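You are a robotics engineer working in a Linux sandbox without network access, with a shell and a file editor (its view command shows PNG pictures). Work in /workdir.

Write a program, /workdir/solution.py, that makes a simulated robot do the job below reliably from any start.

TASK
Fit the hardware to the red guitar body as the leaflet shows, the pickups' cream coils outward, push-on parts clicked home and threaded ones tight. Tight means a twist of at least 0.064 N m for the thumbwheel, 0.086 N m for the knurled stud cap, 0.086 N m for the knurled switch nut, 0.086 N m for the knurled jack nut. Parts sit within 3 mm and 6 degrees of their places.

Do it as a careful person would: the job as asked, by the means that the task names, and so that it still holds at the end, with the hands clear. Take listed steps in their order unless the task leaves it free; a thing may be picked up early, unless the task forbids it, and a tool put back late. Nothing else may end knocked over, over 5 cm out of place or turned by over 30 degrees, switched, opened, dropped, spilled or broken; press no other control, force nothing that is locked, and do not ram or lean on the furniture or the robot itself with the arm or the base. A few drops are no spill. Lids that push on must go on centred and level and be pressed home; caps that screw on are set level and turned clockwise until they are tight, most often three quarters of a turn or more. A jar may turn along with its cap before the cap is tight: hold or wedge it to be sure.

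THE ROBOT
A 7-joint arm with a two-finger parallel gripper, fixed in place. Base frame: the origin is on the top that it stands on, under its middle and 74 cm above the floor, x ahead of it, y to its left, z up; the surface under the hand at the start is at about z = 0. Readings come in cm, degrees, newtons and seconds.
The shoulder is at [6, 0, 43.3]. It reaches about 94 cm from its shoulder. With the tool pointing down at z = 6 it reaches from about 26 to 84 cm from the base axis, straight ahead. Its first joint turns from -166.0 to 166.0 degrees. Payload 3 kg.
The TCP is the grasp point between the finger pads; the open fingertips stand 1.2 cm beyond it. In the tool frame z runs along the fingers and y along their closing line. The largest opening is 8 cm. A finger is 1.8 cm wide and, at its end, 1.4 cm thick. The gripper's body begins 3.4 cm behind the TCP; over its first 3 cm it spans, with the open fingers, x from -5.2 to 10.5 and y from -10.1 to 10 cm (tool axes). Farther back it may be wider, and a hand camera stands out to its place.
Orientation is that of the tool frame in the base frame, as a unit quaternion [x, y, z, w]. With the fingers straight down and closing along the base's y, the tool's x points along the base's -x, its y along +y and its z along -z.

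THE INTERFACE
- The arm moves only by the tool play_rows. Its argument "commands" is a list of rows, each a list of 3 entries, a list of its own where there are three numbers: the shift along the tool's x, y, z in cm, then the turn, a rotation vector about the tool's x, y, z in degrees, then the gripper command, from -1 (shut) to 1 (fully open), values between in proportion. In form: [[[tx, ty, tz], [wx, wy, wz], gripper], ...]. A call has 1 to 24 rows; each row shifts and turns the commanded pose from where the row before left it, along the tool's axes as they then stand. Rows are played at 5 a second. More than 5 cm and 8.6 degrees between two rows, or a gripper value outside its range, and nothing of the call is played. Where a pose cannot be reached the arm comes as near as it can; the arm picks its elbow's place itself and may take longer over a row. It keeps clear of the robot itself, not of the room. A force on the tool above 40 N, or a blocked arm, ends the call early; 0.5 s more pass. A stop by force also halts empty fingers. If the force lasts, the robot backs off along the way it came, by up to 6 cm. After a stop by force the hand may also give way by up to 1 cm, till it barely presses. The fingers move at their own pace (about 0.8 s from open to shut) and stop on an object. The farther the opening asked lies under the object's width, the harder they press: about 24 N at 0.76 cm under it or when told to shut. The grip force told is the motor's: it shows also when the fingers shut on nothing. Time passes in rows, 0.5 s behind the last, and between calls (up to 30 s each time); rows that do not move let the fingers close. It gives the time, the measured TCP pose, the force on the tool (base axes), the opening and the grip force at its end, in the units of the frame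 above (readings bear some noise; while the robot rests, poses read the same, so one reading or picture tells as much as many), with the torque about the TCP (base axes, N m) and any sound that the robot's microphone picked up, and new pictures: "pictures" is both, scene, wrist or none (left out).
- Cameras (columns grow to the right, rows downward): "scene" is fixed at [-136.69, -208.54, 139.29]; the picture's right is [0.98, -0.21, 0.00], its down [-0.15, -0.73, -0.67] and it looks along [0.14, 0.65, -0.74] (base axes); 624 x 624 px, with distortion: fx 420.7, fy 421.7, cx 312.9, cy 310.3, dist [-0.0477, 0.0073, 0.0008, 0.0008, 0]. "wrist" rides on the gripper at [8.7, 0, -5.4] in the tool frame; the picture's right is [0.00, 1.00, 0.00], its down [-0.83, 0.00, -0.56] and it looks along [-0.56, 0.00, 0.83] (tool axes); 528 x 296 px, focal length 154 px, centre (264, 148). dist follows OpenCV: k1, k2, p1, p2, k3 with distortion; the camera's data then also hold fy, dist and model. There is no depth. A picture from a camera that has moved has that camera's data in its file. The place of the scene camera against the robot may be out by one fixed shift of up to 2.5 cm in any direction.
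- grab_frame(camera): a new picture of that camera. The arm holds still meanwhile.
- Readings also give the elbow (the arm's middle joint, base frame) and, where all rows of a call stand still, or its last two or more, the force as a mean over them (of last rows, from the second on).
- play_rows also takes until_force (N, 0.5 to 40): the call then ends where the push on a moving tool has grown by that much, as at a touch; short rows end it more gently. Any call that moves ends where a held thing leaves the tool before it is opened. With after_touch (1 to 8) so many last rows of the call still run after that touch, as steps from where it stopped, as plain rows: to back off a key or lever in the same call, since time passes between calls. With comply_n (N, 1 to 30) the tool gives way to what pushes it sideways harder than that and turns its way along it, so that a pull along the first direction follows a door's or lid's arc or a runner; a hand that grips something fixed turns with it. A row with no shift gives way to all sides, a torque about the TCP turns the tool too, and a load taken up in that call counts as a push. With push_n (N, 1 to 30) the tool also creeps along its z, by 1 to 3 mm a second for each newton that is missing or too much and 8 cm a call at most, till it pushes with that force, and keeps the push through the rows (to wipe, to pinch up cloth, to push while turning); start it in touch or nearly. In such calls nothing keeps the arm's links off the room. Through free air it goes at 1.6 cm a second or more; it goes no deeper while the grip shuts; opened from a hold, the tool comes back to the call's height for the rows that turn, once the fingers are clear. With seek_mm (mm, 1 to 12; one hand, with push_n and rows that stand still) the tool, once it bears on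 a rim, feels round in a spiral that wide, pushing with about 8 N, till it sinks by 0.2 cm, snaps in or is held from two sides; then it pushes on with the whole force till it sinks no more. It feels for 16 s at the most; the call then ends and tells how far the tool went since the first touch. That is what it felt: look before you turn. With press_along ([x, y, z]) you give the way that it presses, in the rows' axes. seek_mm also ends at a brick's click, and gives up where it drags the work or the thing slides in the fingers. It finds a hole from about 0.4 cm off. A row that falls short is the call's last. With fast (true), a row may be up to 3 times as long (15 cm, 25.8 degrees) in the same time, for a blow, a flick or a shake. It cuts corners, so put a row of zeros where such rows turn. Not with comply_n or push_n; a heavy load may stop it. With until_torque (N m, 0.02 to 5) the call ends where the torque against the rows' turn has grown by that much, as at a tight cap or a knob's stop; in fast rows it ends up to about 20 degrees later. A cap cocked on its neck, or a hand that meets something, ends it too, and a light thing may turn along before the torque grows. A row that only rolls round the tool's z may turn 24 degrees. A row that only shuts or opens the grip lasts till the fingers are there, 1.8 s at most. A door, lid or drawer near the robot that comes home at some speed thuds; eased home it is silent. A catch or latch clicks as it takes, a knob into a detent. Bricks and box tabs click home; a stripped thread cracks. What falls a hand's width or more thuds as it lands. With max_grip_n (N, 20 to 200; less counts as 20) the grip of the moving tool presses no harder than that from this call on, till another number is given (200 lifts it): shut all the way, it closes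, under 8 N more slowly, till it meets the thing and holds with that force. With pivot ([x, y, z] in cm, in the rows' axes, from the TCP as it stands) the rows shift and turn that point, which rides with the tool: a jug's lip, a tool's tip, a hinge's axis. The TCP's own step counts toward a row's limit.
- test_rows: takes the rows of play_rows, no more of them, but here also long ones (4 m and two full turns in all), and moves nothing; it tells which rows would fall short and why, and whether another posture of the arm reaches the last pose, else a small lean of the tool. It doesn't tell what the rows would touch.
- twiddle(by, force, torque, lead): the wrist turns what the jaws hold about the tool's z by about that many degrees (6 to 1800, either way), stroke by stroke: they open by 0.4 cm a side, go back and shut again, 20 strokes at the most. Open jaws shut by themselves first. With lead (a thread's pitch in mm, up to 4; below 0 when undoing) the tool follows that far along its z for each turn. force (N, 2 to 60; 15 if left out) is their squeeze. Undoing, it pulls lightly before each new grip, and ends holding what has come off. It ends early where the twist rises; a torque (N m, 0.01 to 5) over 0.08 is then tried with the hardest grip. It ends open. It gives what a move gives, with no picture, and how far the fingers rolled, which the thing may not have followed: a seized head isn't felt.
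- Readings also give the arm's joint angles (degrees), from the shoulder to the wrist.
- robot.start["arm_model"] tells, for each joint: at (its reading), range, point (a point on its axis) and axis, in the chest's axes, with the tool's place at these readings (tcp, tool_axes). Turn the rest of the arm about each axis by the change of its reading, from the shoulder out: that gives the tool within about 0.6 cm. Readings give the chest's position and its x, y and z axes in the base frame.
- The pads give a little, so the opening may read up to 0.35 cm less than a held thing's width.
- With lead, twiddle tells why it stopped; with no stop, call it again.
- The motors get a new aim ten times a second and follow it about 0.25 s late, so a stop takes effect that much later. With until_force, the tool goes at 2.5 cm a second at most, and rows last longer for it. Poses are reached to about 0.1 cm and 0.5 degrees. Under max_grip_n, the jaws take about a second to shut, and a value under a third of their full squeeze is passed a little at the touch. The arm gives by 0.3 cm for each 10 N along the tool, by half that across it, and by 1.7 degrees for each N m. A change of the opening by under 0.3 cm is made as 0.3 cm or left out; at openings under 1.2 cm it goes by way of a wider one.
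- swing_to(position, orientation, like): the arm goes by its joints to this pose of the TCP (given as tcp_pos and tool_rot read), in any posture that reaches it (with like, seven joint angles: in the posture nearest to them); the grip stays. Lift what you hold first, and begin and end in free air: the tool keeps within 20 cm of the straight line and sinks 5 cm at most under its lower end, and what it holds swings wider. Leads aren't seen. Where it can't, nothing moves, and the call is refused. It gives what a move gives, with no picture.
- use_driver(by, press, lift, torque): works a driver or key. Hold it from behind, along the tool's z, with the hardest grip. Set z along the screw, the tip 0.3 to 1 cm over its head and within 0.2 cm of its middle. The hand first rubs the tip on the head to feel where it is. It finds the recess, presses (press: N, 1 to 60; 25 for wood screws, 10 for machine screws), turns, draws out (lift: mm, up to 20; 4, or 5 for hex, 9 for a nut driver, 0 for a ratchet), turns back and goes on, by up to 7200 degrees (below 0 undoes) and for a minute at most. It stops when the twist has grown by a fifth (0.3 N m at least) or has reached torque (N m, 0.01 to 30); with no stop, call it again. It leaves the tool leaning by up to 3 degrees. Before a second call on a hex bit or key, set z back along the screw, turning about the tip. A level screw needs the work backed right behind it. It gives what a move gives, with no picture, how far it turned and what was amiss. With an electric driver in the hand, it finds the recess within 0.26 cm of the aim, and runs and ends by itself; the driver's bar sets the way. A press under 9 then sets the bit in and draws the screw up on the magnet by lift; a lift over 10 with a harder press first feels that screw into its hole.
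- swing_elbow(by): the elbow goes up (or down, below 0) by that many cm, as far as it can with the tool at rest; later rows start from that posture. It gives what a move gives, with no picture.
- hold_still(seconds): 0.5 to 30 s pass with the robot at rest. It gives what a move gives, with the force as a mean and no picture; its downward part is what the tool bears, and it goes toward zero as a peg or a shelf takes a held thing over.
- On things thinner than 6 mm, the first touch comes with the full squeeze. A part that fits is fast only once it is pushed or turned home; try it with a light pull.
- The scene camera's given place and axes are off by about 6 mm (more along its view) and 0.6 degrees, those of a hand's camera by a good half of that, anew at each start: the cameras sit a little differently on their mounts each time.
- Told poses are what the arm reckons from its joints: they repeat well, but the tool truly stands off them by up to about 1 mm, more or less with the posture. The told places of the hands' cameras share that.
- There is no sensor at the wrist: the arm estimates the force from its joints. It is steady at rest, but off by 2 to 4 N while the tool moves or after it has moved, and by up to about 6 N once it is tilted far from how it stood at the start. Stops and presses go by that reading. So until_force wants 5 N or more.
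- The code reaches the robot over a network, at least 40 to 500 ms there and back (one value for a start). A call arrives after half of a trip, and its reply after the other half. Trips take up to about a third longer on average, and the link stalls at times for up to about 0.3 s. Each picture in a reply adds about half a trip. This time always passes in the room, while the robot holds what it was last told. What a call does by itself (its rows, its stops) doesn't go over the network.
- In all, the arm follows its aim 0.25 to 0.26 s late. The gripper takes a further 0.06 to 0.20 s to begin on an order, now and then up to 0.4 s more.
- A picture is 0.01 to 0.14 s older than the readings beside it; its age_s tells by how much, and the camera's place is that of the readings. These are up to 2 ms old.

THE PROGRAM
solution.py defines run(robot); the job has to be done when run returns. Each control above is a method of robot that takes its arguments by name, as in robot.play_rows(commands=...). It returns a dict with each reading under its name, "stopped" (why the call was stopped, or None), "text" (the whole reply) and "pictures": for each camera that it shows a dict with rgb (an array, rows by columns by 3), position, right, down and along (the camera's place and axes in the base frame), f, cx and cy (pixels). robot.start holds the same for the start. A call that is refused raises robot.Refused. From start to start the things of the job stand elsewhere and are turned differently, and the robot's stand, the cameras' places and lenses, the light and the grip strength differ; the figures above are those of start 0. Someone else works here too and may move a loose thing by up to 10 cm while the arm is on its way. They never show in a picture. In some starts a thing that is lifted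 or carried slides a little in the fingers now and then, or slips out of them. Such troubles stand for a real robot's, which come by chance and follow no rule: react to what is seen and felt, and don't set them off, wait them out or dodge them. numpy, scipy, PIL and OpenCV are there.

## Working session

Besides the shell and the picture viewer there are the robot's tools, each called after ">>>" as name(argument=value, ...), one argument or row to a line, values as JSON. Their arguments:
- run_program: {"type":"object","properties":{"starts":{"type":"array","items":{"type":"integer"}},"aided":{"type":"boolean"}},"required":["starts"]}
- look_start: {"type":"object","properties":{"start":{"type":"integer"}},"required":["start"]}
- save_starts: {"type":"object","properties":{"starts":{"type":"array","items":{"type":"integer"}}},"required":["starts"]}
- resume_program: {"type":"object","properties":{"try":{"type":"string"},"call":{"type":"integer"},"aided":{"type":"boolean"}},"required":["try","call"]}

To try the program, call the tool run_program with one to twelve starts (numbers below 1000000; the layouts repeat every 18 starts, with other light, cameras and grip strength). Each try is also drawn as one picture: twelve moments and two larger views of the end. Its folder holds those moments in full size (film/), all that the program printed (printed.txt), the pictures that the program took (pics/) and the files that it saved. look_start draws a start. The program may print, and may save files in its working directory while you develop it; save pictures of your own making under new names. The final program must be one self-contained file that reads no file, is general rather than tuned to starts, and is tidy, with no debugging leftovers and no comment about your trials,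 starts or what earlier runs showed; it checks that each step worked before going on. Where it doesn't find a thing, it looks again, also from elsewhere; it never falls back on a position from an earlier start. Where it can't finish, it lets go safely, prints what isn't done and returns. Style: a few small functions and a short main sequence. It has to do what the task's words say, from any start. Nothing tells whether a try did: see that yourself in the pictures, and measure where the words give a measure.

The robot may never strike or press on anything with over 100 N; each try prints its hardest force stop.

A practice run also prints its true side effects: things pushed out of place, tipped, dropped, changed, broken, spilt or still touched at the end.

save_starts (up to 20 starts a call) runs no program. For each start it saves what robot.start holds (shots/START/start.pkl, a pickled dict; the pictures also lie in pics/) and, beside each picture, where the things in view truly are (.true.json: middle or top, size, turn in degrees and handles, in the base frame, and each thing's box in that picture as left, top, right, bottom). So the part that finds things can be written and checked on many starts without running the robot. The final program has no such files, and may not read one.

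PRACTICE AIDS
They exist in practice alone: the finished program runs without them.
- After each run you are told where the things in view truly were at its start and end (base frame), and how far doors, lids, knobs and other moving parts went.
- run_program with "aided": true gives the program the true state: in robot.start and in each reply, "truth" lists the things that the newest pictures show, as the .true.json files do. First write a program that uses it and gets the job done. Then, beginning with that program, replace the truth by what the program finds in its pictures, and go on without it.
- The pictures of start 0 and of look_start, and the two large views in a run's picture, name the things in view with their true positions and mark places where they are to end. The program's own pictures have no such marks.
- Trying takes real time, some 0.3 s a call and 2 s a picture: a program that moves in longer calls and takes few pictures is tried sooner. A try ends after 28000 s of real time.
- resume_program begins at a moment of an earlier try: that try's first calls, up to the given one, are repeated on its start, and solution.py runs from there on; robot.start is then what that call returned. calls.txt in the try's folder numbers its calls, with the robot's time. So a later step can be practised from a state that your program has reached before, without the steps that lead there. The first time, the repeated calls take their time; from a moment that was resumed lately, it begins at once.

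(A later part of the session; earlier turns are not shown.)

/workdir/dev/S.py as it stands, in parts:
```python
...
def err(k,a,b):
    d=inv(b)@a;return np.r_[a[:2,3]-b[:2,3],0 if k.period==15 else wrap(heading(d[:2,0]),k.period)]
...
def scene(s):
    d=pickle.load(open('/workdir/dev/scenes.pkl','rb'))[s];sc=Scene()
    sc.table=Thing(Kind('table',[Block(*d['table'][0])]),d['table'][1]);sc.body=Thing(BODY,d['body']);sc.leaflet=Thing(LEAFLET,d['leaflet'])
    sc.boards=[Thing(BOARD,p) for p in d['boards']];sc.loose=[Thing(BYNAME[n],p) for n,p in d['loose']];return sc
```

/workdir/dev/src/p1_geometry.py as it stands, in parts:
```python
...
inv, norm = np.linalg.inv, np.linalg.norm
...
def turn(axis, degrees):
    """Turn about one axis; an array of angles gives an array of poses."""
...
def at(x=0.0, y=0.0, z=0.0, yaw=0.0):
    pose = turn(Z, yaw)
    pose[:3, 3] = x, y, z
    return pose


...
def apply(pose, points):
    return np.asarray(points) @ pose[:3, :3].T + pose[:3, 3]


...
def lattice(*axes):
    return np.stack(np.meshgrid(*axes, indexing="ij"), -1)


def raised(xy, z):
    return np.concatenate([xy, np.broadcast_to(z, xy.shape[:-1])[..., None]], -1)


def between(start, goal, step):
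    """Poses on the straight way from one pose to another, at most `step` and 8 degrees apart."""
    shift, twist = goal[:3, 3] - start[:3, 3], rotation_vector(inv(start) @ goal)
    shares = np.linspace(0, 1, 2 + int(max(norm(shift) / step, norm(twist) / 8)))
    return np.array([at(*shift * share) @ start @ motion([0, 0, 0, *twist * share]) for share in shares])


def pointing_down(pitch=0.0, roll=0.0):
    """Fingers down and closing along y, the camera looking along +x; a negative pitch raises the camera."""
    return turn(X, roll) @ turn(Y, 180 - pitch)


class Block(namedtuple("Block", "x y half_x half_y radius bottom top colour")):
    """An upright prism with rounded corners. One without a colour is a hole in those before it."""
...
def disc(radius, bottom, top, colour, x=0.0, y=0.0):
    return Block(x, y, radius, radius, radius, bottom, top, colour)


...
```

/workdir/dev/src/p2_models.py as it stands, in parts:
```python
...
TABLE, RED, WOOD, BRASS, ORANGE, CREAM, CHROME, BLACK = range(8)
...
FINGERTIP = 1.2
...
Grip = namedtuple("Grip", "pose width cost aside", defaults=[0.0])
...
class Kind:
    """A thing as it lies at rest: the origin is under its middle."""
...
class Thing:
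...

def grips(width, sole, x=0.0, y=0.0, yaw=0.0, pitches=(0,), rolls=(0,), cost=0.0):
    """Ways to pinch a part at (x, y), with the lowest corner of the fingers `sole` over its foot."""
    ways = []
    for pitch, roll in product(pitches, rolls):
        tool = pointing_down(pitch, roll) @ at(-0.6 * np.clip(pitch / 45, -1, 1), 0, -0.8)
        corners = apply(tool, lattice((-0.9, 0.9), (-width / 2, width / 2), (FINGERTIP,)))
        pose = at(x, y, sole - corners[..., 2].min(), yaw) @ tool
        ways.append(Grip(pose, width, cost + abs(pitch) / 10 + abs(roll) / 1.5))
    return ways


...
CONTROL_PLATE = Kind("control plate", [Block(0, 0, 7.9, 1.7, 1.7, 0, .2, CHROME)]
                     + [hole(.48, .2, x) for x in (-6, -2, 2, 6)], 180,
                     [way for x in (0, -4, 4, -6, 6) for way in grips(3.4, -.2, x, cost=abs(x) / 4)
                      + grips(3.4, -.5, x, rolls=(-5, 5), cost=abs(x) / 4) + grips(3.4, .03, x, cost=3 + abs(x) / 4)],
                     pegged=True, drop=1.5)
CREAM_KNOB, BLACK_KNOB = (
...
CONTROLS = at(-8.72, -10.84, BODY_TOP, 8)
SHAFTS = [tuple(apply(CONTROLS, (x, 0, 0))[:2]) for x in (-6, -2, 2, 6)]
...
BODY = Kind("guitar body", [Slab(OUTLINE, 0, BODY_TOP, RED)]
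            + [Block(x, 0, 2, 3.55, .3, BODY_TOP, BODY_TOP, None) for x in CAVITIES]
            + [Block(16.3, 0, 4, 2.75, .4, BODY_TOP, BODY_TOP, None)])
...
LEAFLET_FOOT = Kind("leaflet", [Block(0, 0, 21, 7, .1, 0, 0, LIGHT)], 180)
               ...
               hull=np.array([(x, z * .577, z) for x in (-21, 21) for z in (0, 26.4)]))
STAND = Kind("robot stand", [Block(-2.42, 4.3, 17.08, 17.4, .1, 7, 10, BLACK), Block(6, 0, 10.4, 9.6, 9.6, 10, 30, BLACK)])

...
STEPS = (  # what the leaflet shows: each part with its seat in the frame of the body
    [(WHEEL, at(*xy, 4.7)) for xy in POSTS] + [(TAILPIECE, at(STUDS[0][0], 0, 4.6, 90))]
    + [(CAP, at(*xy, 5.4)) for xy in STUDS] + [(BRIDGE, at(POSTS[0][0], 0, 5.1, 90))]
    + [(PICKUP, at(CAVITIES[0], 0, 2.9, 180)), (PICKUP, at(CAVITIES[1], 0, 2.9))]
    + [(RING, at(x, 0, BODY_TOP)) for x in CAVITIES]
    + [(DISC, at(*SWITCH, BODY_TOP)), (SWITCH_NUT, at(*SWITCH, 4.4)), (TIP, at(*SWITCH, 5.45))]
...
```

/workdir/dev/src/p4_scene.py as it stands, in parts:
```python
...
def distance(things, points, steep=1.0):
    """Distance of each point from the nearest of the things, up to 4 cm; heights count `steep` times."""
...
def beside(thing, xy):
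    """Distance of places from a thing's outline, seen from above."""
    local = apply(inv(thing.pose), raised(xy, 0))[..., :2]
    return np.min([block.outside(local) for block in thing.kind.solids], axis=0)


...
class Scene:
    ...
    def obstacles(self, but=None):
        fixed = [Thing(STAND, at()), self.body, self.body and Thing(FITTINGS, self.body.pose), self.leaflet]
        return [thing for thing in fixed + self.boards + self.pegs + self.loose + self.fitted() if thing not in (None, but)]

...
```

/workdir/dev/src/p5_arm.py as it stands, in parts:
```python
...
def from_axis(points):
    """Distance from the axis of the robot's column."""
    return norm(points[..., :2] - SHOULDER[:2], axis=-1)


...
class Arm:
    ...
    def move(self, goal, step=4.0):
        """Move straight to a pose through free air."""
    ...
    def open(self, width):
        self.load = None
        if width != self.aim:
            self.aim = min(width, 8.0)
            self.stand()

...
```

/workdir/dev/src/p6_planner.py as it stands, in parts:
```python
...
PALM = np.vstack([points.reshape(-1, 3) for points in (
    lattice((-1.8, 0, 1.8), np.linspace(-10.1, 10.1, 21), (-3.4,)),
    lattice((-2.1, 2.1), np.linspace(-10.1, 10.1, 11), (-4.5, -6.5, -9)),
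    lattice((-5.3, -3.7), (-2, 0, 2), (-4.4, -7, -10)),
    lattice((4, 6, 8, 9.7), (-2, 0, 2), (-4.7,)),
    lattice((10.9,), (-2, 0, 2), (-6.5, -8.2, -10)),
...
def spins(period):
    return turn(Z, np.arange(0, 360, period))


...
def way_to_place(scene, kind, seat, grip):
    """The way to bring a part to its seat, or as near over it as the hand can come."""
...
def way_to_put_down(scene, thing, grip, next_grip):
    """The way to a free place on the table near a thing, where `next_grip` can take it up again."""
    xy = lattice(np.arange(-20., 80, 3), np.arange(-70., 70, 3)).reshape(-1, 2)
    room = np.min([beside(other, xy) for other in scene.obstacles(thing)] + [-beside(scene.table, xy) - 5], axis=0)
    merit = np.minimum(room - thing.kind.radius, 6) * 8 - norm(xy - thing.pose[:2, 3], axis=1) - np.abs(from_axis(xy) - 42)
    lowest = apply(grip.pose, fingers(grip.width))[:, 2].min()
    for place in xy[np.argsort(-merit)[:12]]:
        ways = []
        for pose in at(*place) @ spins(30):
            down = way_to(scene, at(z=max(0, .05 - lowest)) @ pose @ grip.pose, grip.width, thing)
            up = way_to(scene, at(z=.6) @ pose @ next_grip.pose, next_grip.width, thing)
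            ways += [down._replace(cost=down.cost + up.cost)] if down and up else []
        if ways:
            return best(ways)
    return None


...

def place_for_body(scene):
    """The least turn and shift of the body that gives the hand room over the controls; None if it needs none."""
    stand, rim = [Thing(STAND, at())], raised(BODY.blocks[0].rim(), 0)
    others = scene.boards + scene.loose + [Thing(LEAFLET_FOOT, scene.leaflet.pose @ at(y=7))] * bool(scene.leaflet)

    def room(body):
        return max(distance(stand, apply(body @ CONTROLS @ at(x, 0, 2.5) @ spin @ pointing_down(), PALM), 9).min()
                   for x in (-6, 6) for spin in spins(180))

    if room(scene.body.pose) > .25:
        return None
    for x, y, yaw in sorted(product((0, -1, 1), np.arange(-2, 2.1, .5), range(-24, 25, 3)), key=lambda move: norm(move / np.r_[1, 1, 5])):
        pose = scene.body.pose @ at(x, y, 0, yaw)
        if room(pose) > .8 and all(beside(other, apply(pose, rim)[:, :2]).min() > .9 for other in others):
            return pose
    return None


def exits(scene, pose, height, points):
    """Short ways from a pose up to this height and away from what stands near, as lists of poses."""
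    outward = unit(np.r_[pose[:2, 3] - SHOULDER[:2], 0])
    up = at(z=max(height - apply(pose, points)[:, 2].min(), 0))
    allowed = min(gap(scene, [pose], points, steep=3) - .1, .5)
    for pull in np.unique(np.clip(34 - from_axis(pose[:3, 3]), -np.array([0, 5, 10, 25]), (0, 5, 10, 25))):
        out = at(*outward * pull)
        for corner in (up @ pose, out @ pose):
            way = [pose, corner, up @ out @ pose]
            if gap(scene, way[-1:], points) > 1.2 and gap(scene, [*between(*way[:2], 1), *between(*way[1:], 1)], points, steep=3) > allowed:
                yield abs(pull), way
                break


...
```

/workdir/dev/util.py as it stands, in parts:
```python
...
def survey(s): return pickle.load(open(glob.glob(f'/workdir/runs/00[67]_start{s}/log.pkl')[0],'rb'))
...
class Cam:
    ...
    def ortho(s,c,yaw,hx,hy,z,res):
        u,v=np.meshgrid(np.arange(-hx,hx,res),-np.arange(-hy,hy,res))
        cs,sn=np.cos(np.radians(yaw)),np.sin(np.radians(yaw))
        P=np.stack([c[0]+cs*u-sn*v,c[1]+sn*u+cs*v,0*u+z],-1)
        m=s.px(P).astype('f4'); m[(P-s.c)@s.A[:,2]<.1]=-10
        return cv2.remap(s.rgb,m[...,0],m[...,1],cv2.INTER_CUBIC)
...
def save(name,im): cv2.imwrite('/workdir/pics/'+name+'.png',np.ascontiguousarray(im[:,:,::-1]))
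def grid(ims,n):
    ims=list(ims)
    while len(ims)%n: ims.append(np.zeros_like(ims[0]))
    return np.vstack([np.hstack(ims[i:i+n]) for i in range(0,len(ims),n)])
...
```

View /workdir/pics/a.png

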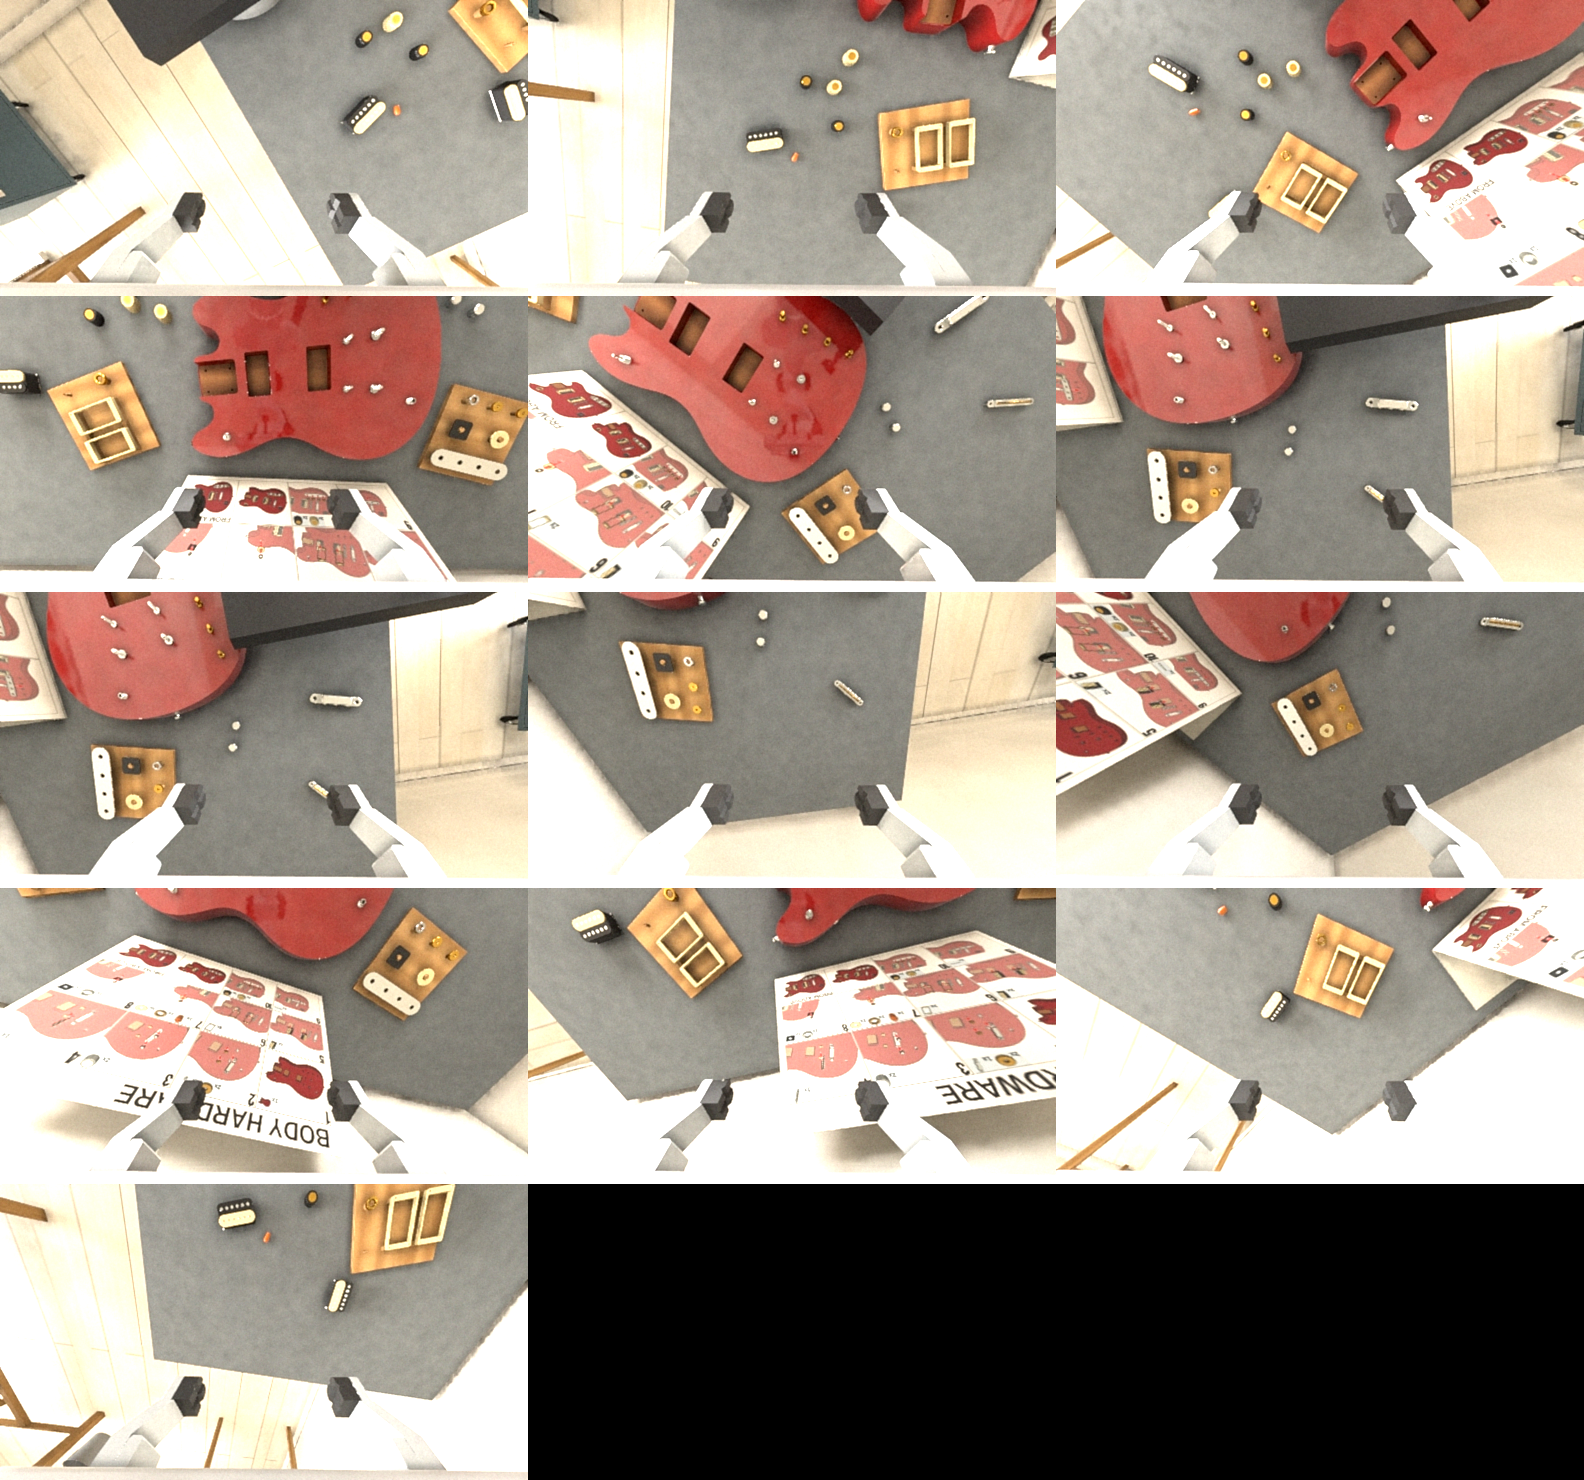

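```bash
cd /workdir/dev; python - <<'E'
from S import *
ims=[]
for s in (4,7,8,14,16,12):
    for l in survey(s)[1:3]:
        im=Cam(l['pic']).ortho((0,-3),0,20,16,0,.1);im=np.clip(im*2.0,0,255).astype('u1')
        for r in (8,10): cv2.circle(im,(200,130),r*10,(255,0,0),1)
        cv2.circle(im,(260,130),3,(0,255,0),-1)
        ims.append(im)
save('a',grid(ims,4))
E
```

```text
(no output)
```

View /workdir/pics/a.png

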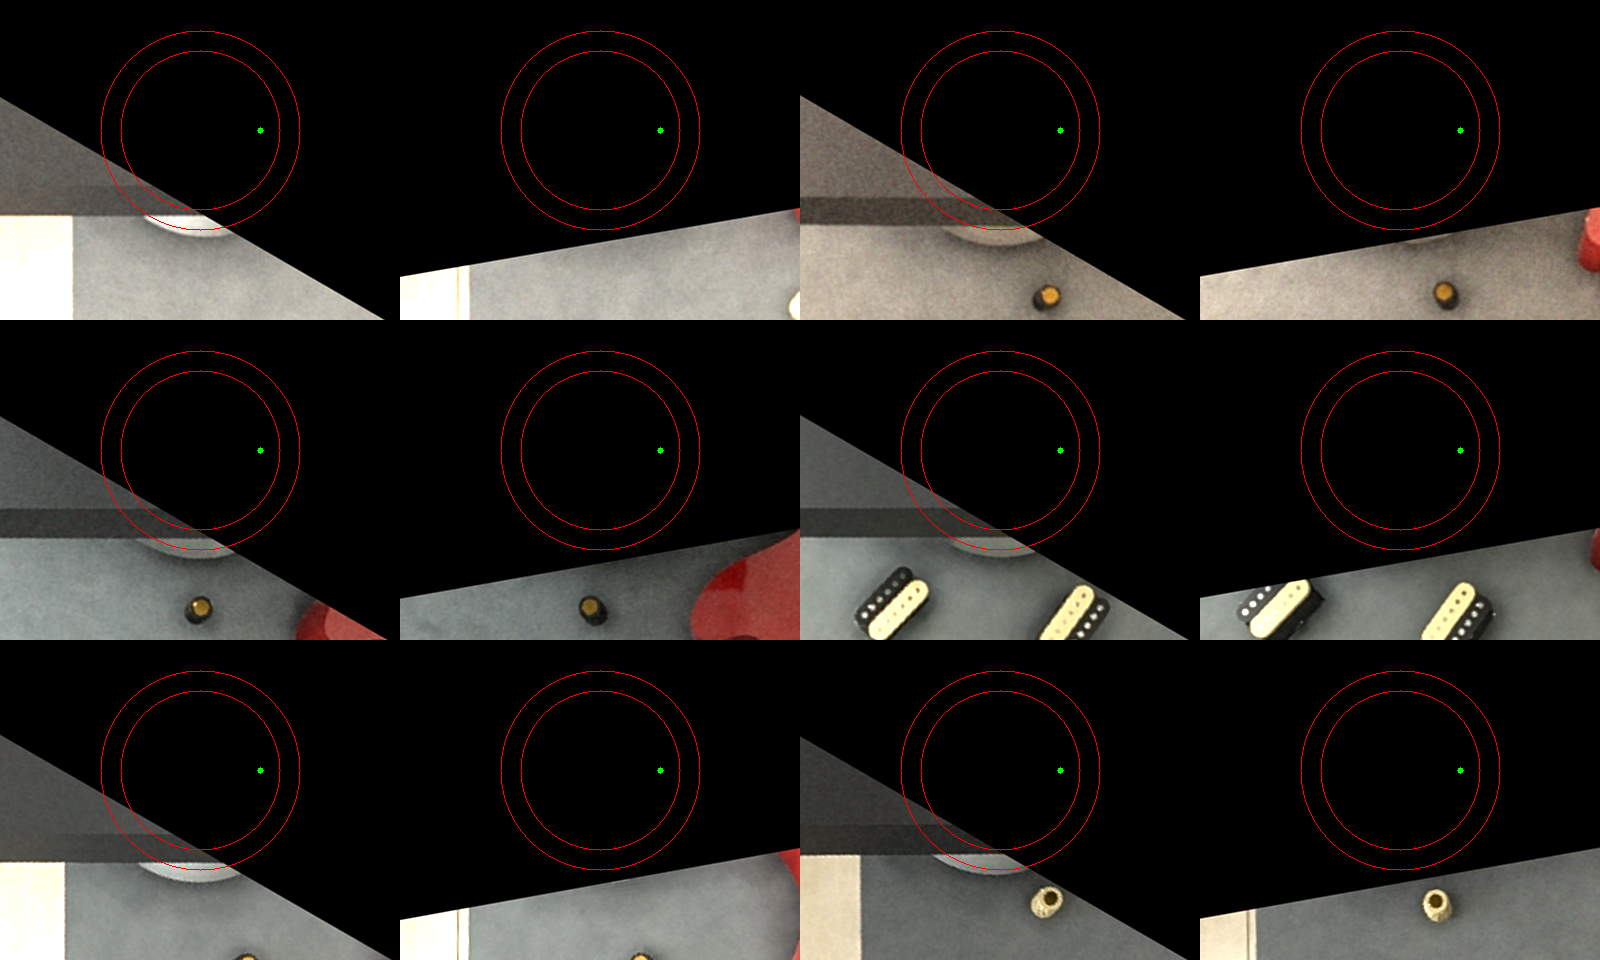

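```bash
cd /workdir/dev; python - <<'E'
p='src/p2_models.py';s=open(p).read()
s=s.replace('''STAND = Kind("robot stand", [Block(-2.42, 4.3, 17.08, 17.4, .1, 7, 10, BLACK), Block(6, 0, 10.4, 9.6, 9.6, 10, 30, BLACK)])''','''STAND = Kind("robot stand", [disc(11, 0, 7, BLACK), Block(-2.42, 4.3, 17.08, 17.4, .1, 7, 10, BLACK),
                             Block(6, 0, 10.4, 9.6, 9.6, 10, 30, BLACK)])''')
s=s.replace('''                     [way for x in (0, -4, 4, -6, 6) for way in grips(3.4, -.2, x, cost=abs(x) / 4)
                      + grips(3.4, -.5, x, rolls=(-5, 5), cost=abs(x) / 4) + grips(3.4, .03, x, cost=3 + abs(x) / 4)],
                     pegged=True, drop=1.5)''','''                     [way for x in (0, -4, 4, -6, 6) for way in grips(3.4, -.2, x, cost=abs(x) / 4)
                      + grips(3.4, .03, x, cost=3 + abs(x) / 4)], pegged=True, drop=.8)''')
s=s.replace('''def grips(width, sole, x=0.0, y=0.0, yaw=0.0, pitches=(0,), rolls=(0,), cost=0.0):
    """Ways to pinch a part at (x, y), with the lowest corner of the fingers `sole` over its foot."""
    ways = []
    for pitch, roll in product(pitches, rolls):
        tool = pointing_down(pitch, roll) @ at(-0.6 * np.clip(pitch / 45, -1, 1), 0, -0.8)
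        corners = apply(tool, lattice((-0.9, 0.9), (-width / 2, width / 2), (FINGERTIP,)))
        pose = at(x, y, sole - corners[..., 2].min(), yaw) @ tool
        ways.append(Grip(pose, width, cost + abs(pitch) / 10 + abs(roll) / 1.5))
    return ways
''','''def grips(width, sole, x=0.0, y=0.0, yaw=0.0, pitches=(0,), cost=0.0):
    """Ways to pinch a part at (x, y), with the lowest edge of the fingers `sole` over its foot."""
    ways = []
    for pitch in pitches:
        tool = pointing_down(pitch) @ at(-.6 * np.clip(pitch / 45, -1, 1), 0, -.8)
        lowest = apply(tool, [(-.9, 0, FINGERTIP), (.9, 0, FINGERTIP)])[:, 2].min()
        ways.append(Grip(at(x, y, sole - lowest, yaw) @ tool, width, cost + abs(pitch) / 10))
    return ways
''')
open(p,'w').write(s)
p='src/p1_geometry.py';s=open(p).read()
s=s.replace("def pointing_down(pitch=0.0, roll=0.0):","def pointing_down(pitch=0.0):").replace("return turn(X, roll) @ turn(Y, 180 - pitch)","return turn(Y, 180 - pitch)")
open(p,'w').write(s)
p='src/p6_planner.py';s=open(p).read()
a=s.index('def place_for_body(');b=s.index('def exits(')
s=s[:a]+'''def place_for_body(scene):
    """A small turn and shift of the body that gives the hand room over the controls; None if it has room."""
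    stand, rim = Thing(STAND, at()), raised(BODY.blocks[0].rim()[::2], 1)
    others = scene.boards + scene.loose + [stand] + ([Thing(LEAFLET_FOOT, scene.leaflet.pose @ at(y=7))] if scene.leaflet else [])
    hands = [apply(CONTROLS @ at(x, 0, 1.4) @ spin @ pointing_down(), PALM) for x in (-6, 6) for spin in spins(180)]

    def room(body):
        return max(distance([stand], apply(body, hand), 9).min() for hand in hands)

    def merit(move):
        pose = scene.body.pose @ at(move[0], move[1], 0, move[2])
        free = min(distance(others, apply(each, rim), 1).min() for each in between(scene.body.pose, pose, 9)[1:])
        return min(room(pose), 1) * 3 + min(free - 1, 0) * 20 - norm(move / (1, 1, 8)) / 4

    if room(scene.body.pose) > .3:
        return None
    moves = lattice(np.arange(-3, 3.1, 1), np.arange(-3.5, 3.6, .5), np.arange(-26, 27, 2)).reshape(-1, 3)
    x, y, yaw = max((move for move in moves if norm(move[:2]) < 3.8 and room(scene.body.pose @ at(*move[:2], 0, move[2])) > .3),
                    key=merit, default=(0, 0, 0))
    return scene.body.pose @ at(x, y, 0, yaw)


'''+s[b:]
s=s.replace('''    room = np.min([beside(other, xy) for other in scene.obstacles(thing)] + [-beside(scene.table, xy) - 5], axis=0)''','''    room = np.min([beside(other, xy) - other.kind.height / 3 for other in scene.obstacles(thing)]
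                  + [-beside(scene.table, xy) - 5], axis=0)''')
open(p,'w').write(s)
E
cat > t7.py <<'E'
from S import *
for s in range(18):
    sc=scene(s);t0=time.time();b=place_for_body(sc)
    if b is None: continue
    rim=apply(b,raised(BODY.blocks[0].rim(),1))
    print(s,(inv(sc.body.pose)@b)[:2,3],round(err(BODY,b,sc.body.pose)[2]),round(time.time()-t0,1),'leaf',apply(inv(sc.leaflet.pose),rim)[:,1].max().round(1),'ped',norm(rim[:,:2],axis=1).min().round(1)-11,sorted((round(float(beside(t,rim[:,:2]).min()),1),t.kind.name) for t in sc.loose+sc.boards)[:2])
    sc.body.pose=b;sc.loose=[];sc.steps_done=STEPS[:15]
    W=[(g.cost+w.cost,g.pose[0,3],w.contact[2,3]) for g in CONTROL_PLATE.grips[::2] for w in [way_to_place(sc,CONTROL_PLATE,CONTROLS,g)] if w];print('    ',np.array(sorted(W)[:2]).tolist(), [from_axis(apply(b,(*xy,0))).round(1) for xy in SHAFTS])
E
timeout 550 python t7.py
```

```text
2 [0. 0.] -4 3.3 leaf -4.4 ped 6.399999999999999 [(3.8, 'parts board'), (5.0, 'parts board')]
     [[5.824847707432188, -6.0, 5.5], [5.91970978115641, 6.0, 5.5]] [np.float64(29.6), np.float64(26.3), np.float64(23.2), np.float64(20.5)]
3 [0.  0.5] -22 1.6 leaf 1.3 ped 3.8000000000000007 [(1.2, 'parts board'), (4.2, 'bridge')]
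     [[6.066275206652069, -6.0, 5.5], [6.176786055552329, 6.0, 5.5]] [np.float64(27.1), np.float64(23.7), np.float64(20.6), np.float64(17.8)]
4 [-1.   0.5] -14 1.9 leaf -3.3 ped 5.199999999999999 [(5.2, 'stud cap'), (5.3, 'parts board')]
     [[6.051676238960161, -6.0, 5.5], [6.150912789101225, 6.0, 5.5]] [np.float64(29.0), np.float64(25.7), np.float64(22.5), np.float64(19.7)]
5 [-0.  1.] -26 1.2 leaf 0.9 ped 4.0 [(3.6, 'parts board'), (4.4, 'tailpiece')]
     [[6.035724031100564, -6.0, 5.5], [6.1274266271723405, 6.0, 5.5]] [np.float64(28.6), np.float64(25.2), np.float64(22.0), np.float64(19.1)]
6 [-0.  1.] -16 2.4 leaf 0.9 ped 8.8 [(4.2, 'stud cap'), (4.9, 'parts board')]
     [[6.14334359478559, -4.0, 5.5], [6.187777384591156, 4.0, 5.5]] [np.float64(22.2), np.float64(20.3), np.float64(19.1), np.float64(18.7)]
15 [-0.  0.] -8 2.8 leaf -2.7 ped 8.100000000000001 [(5.5, 'tailpiece'), (5.9, 'switch tip')]
     [[6.005714460173594, -6.0, 5.5], [6.07993249814494, 6.0, 5.5]] [np.float64(30.2), np.float64(27.0), np.float64(24.1), np.float64(21.6)]
16 [0. 1.] -20 1.9 leaf 0.4 ped 8.100000000000001 [(2.8, 'parts board'), (4.4, 'parts board')]
     [[6.513817187138633, -6.0, 5.5], [6.562351763459139, -4.0, 5.5]] [np.float64(21.9), np.float64(19.8), np.float64(18.4), np.float64(17.8)]
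```

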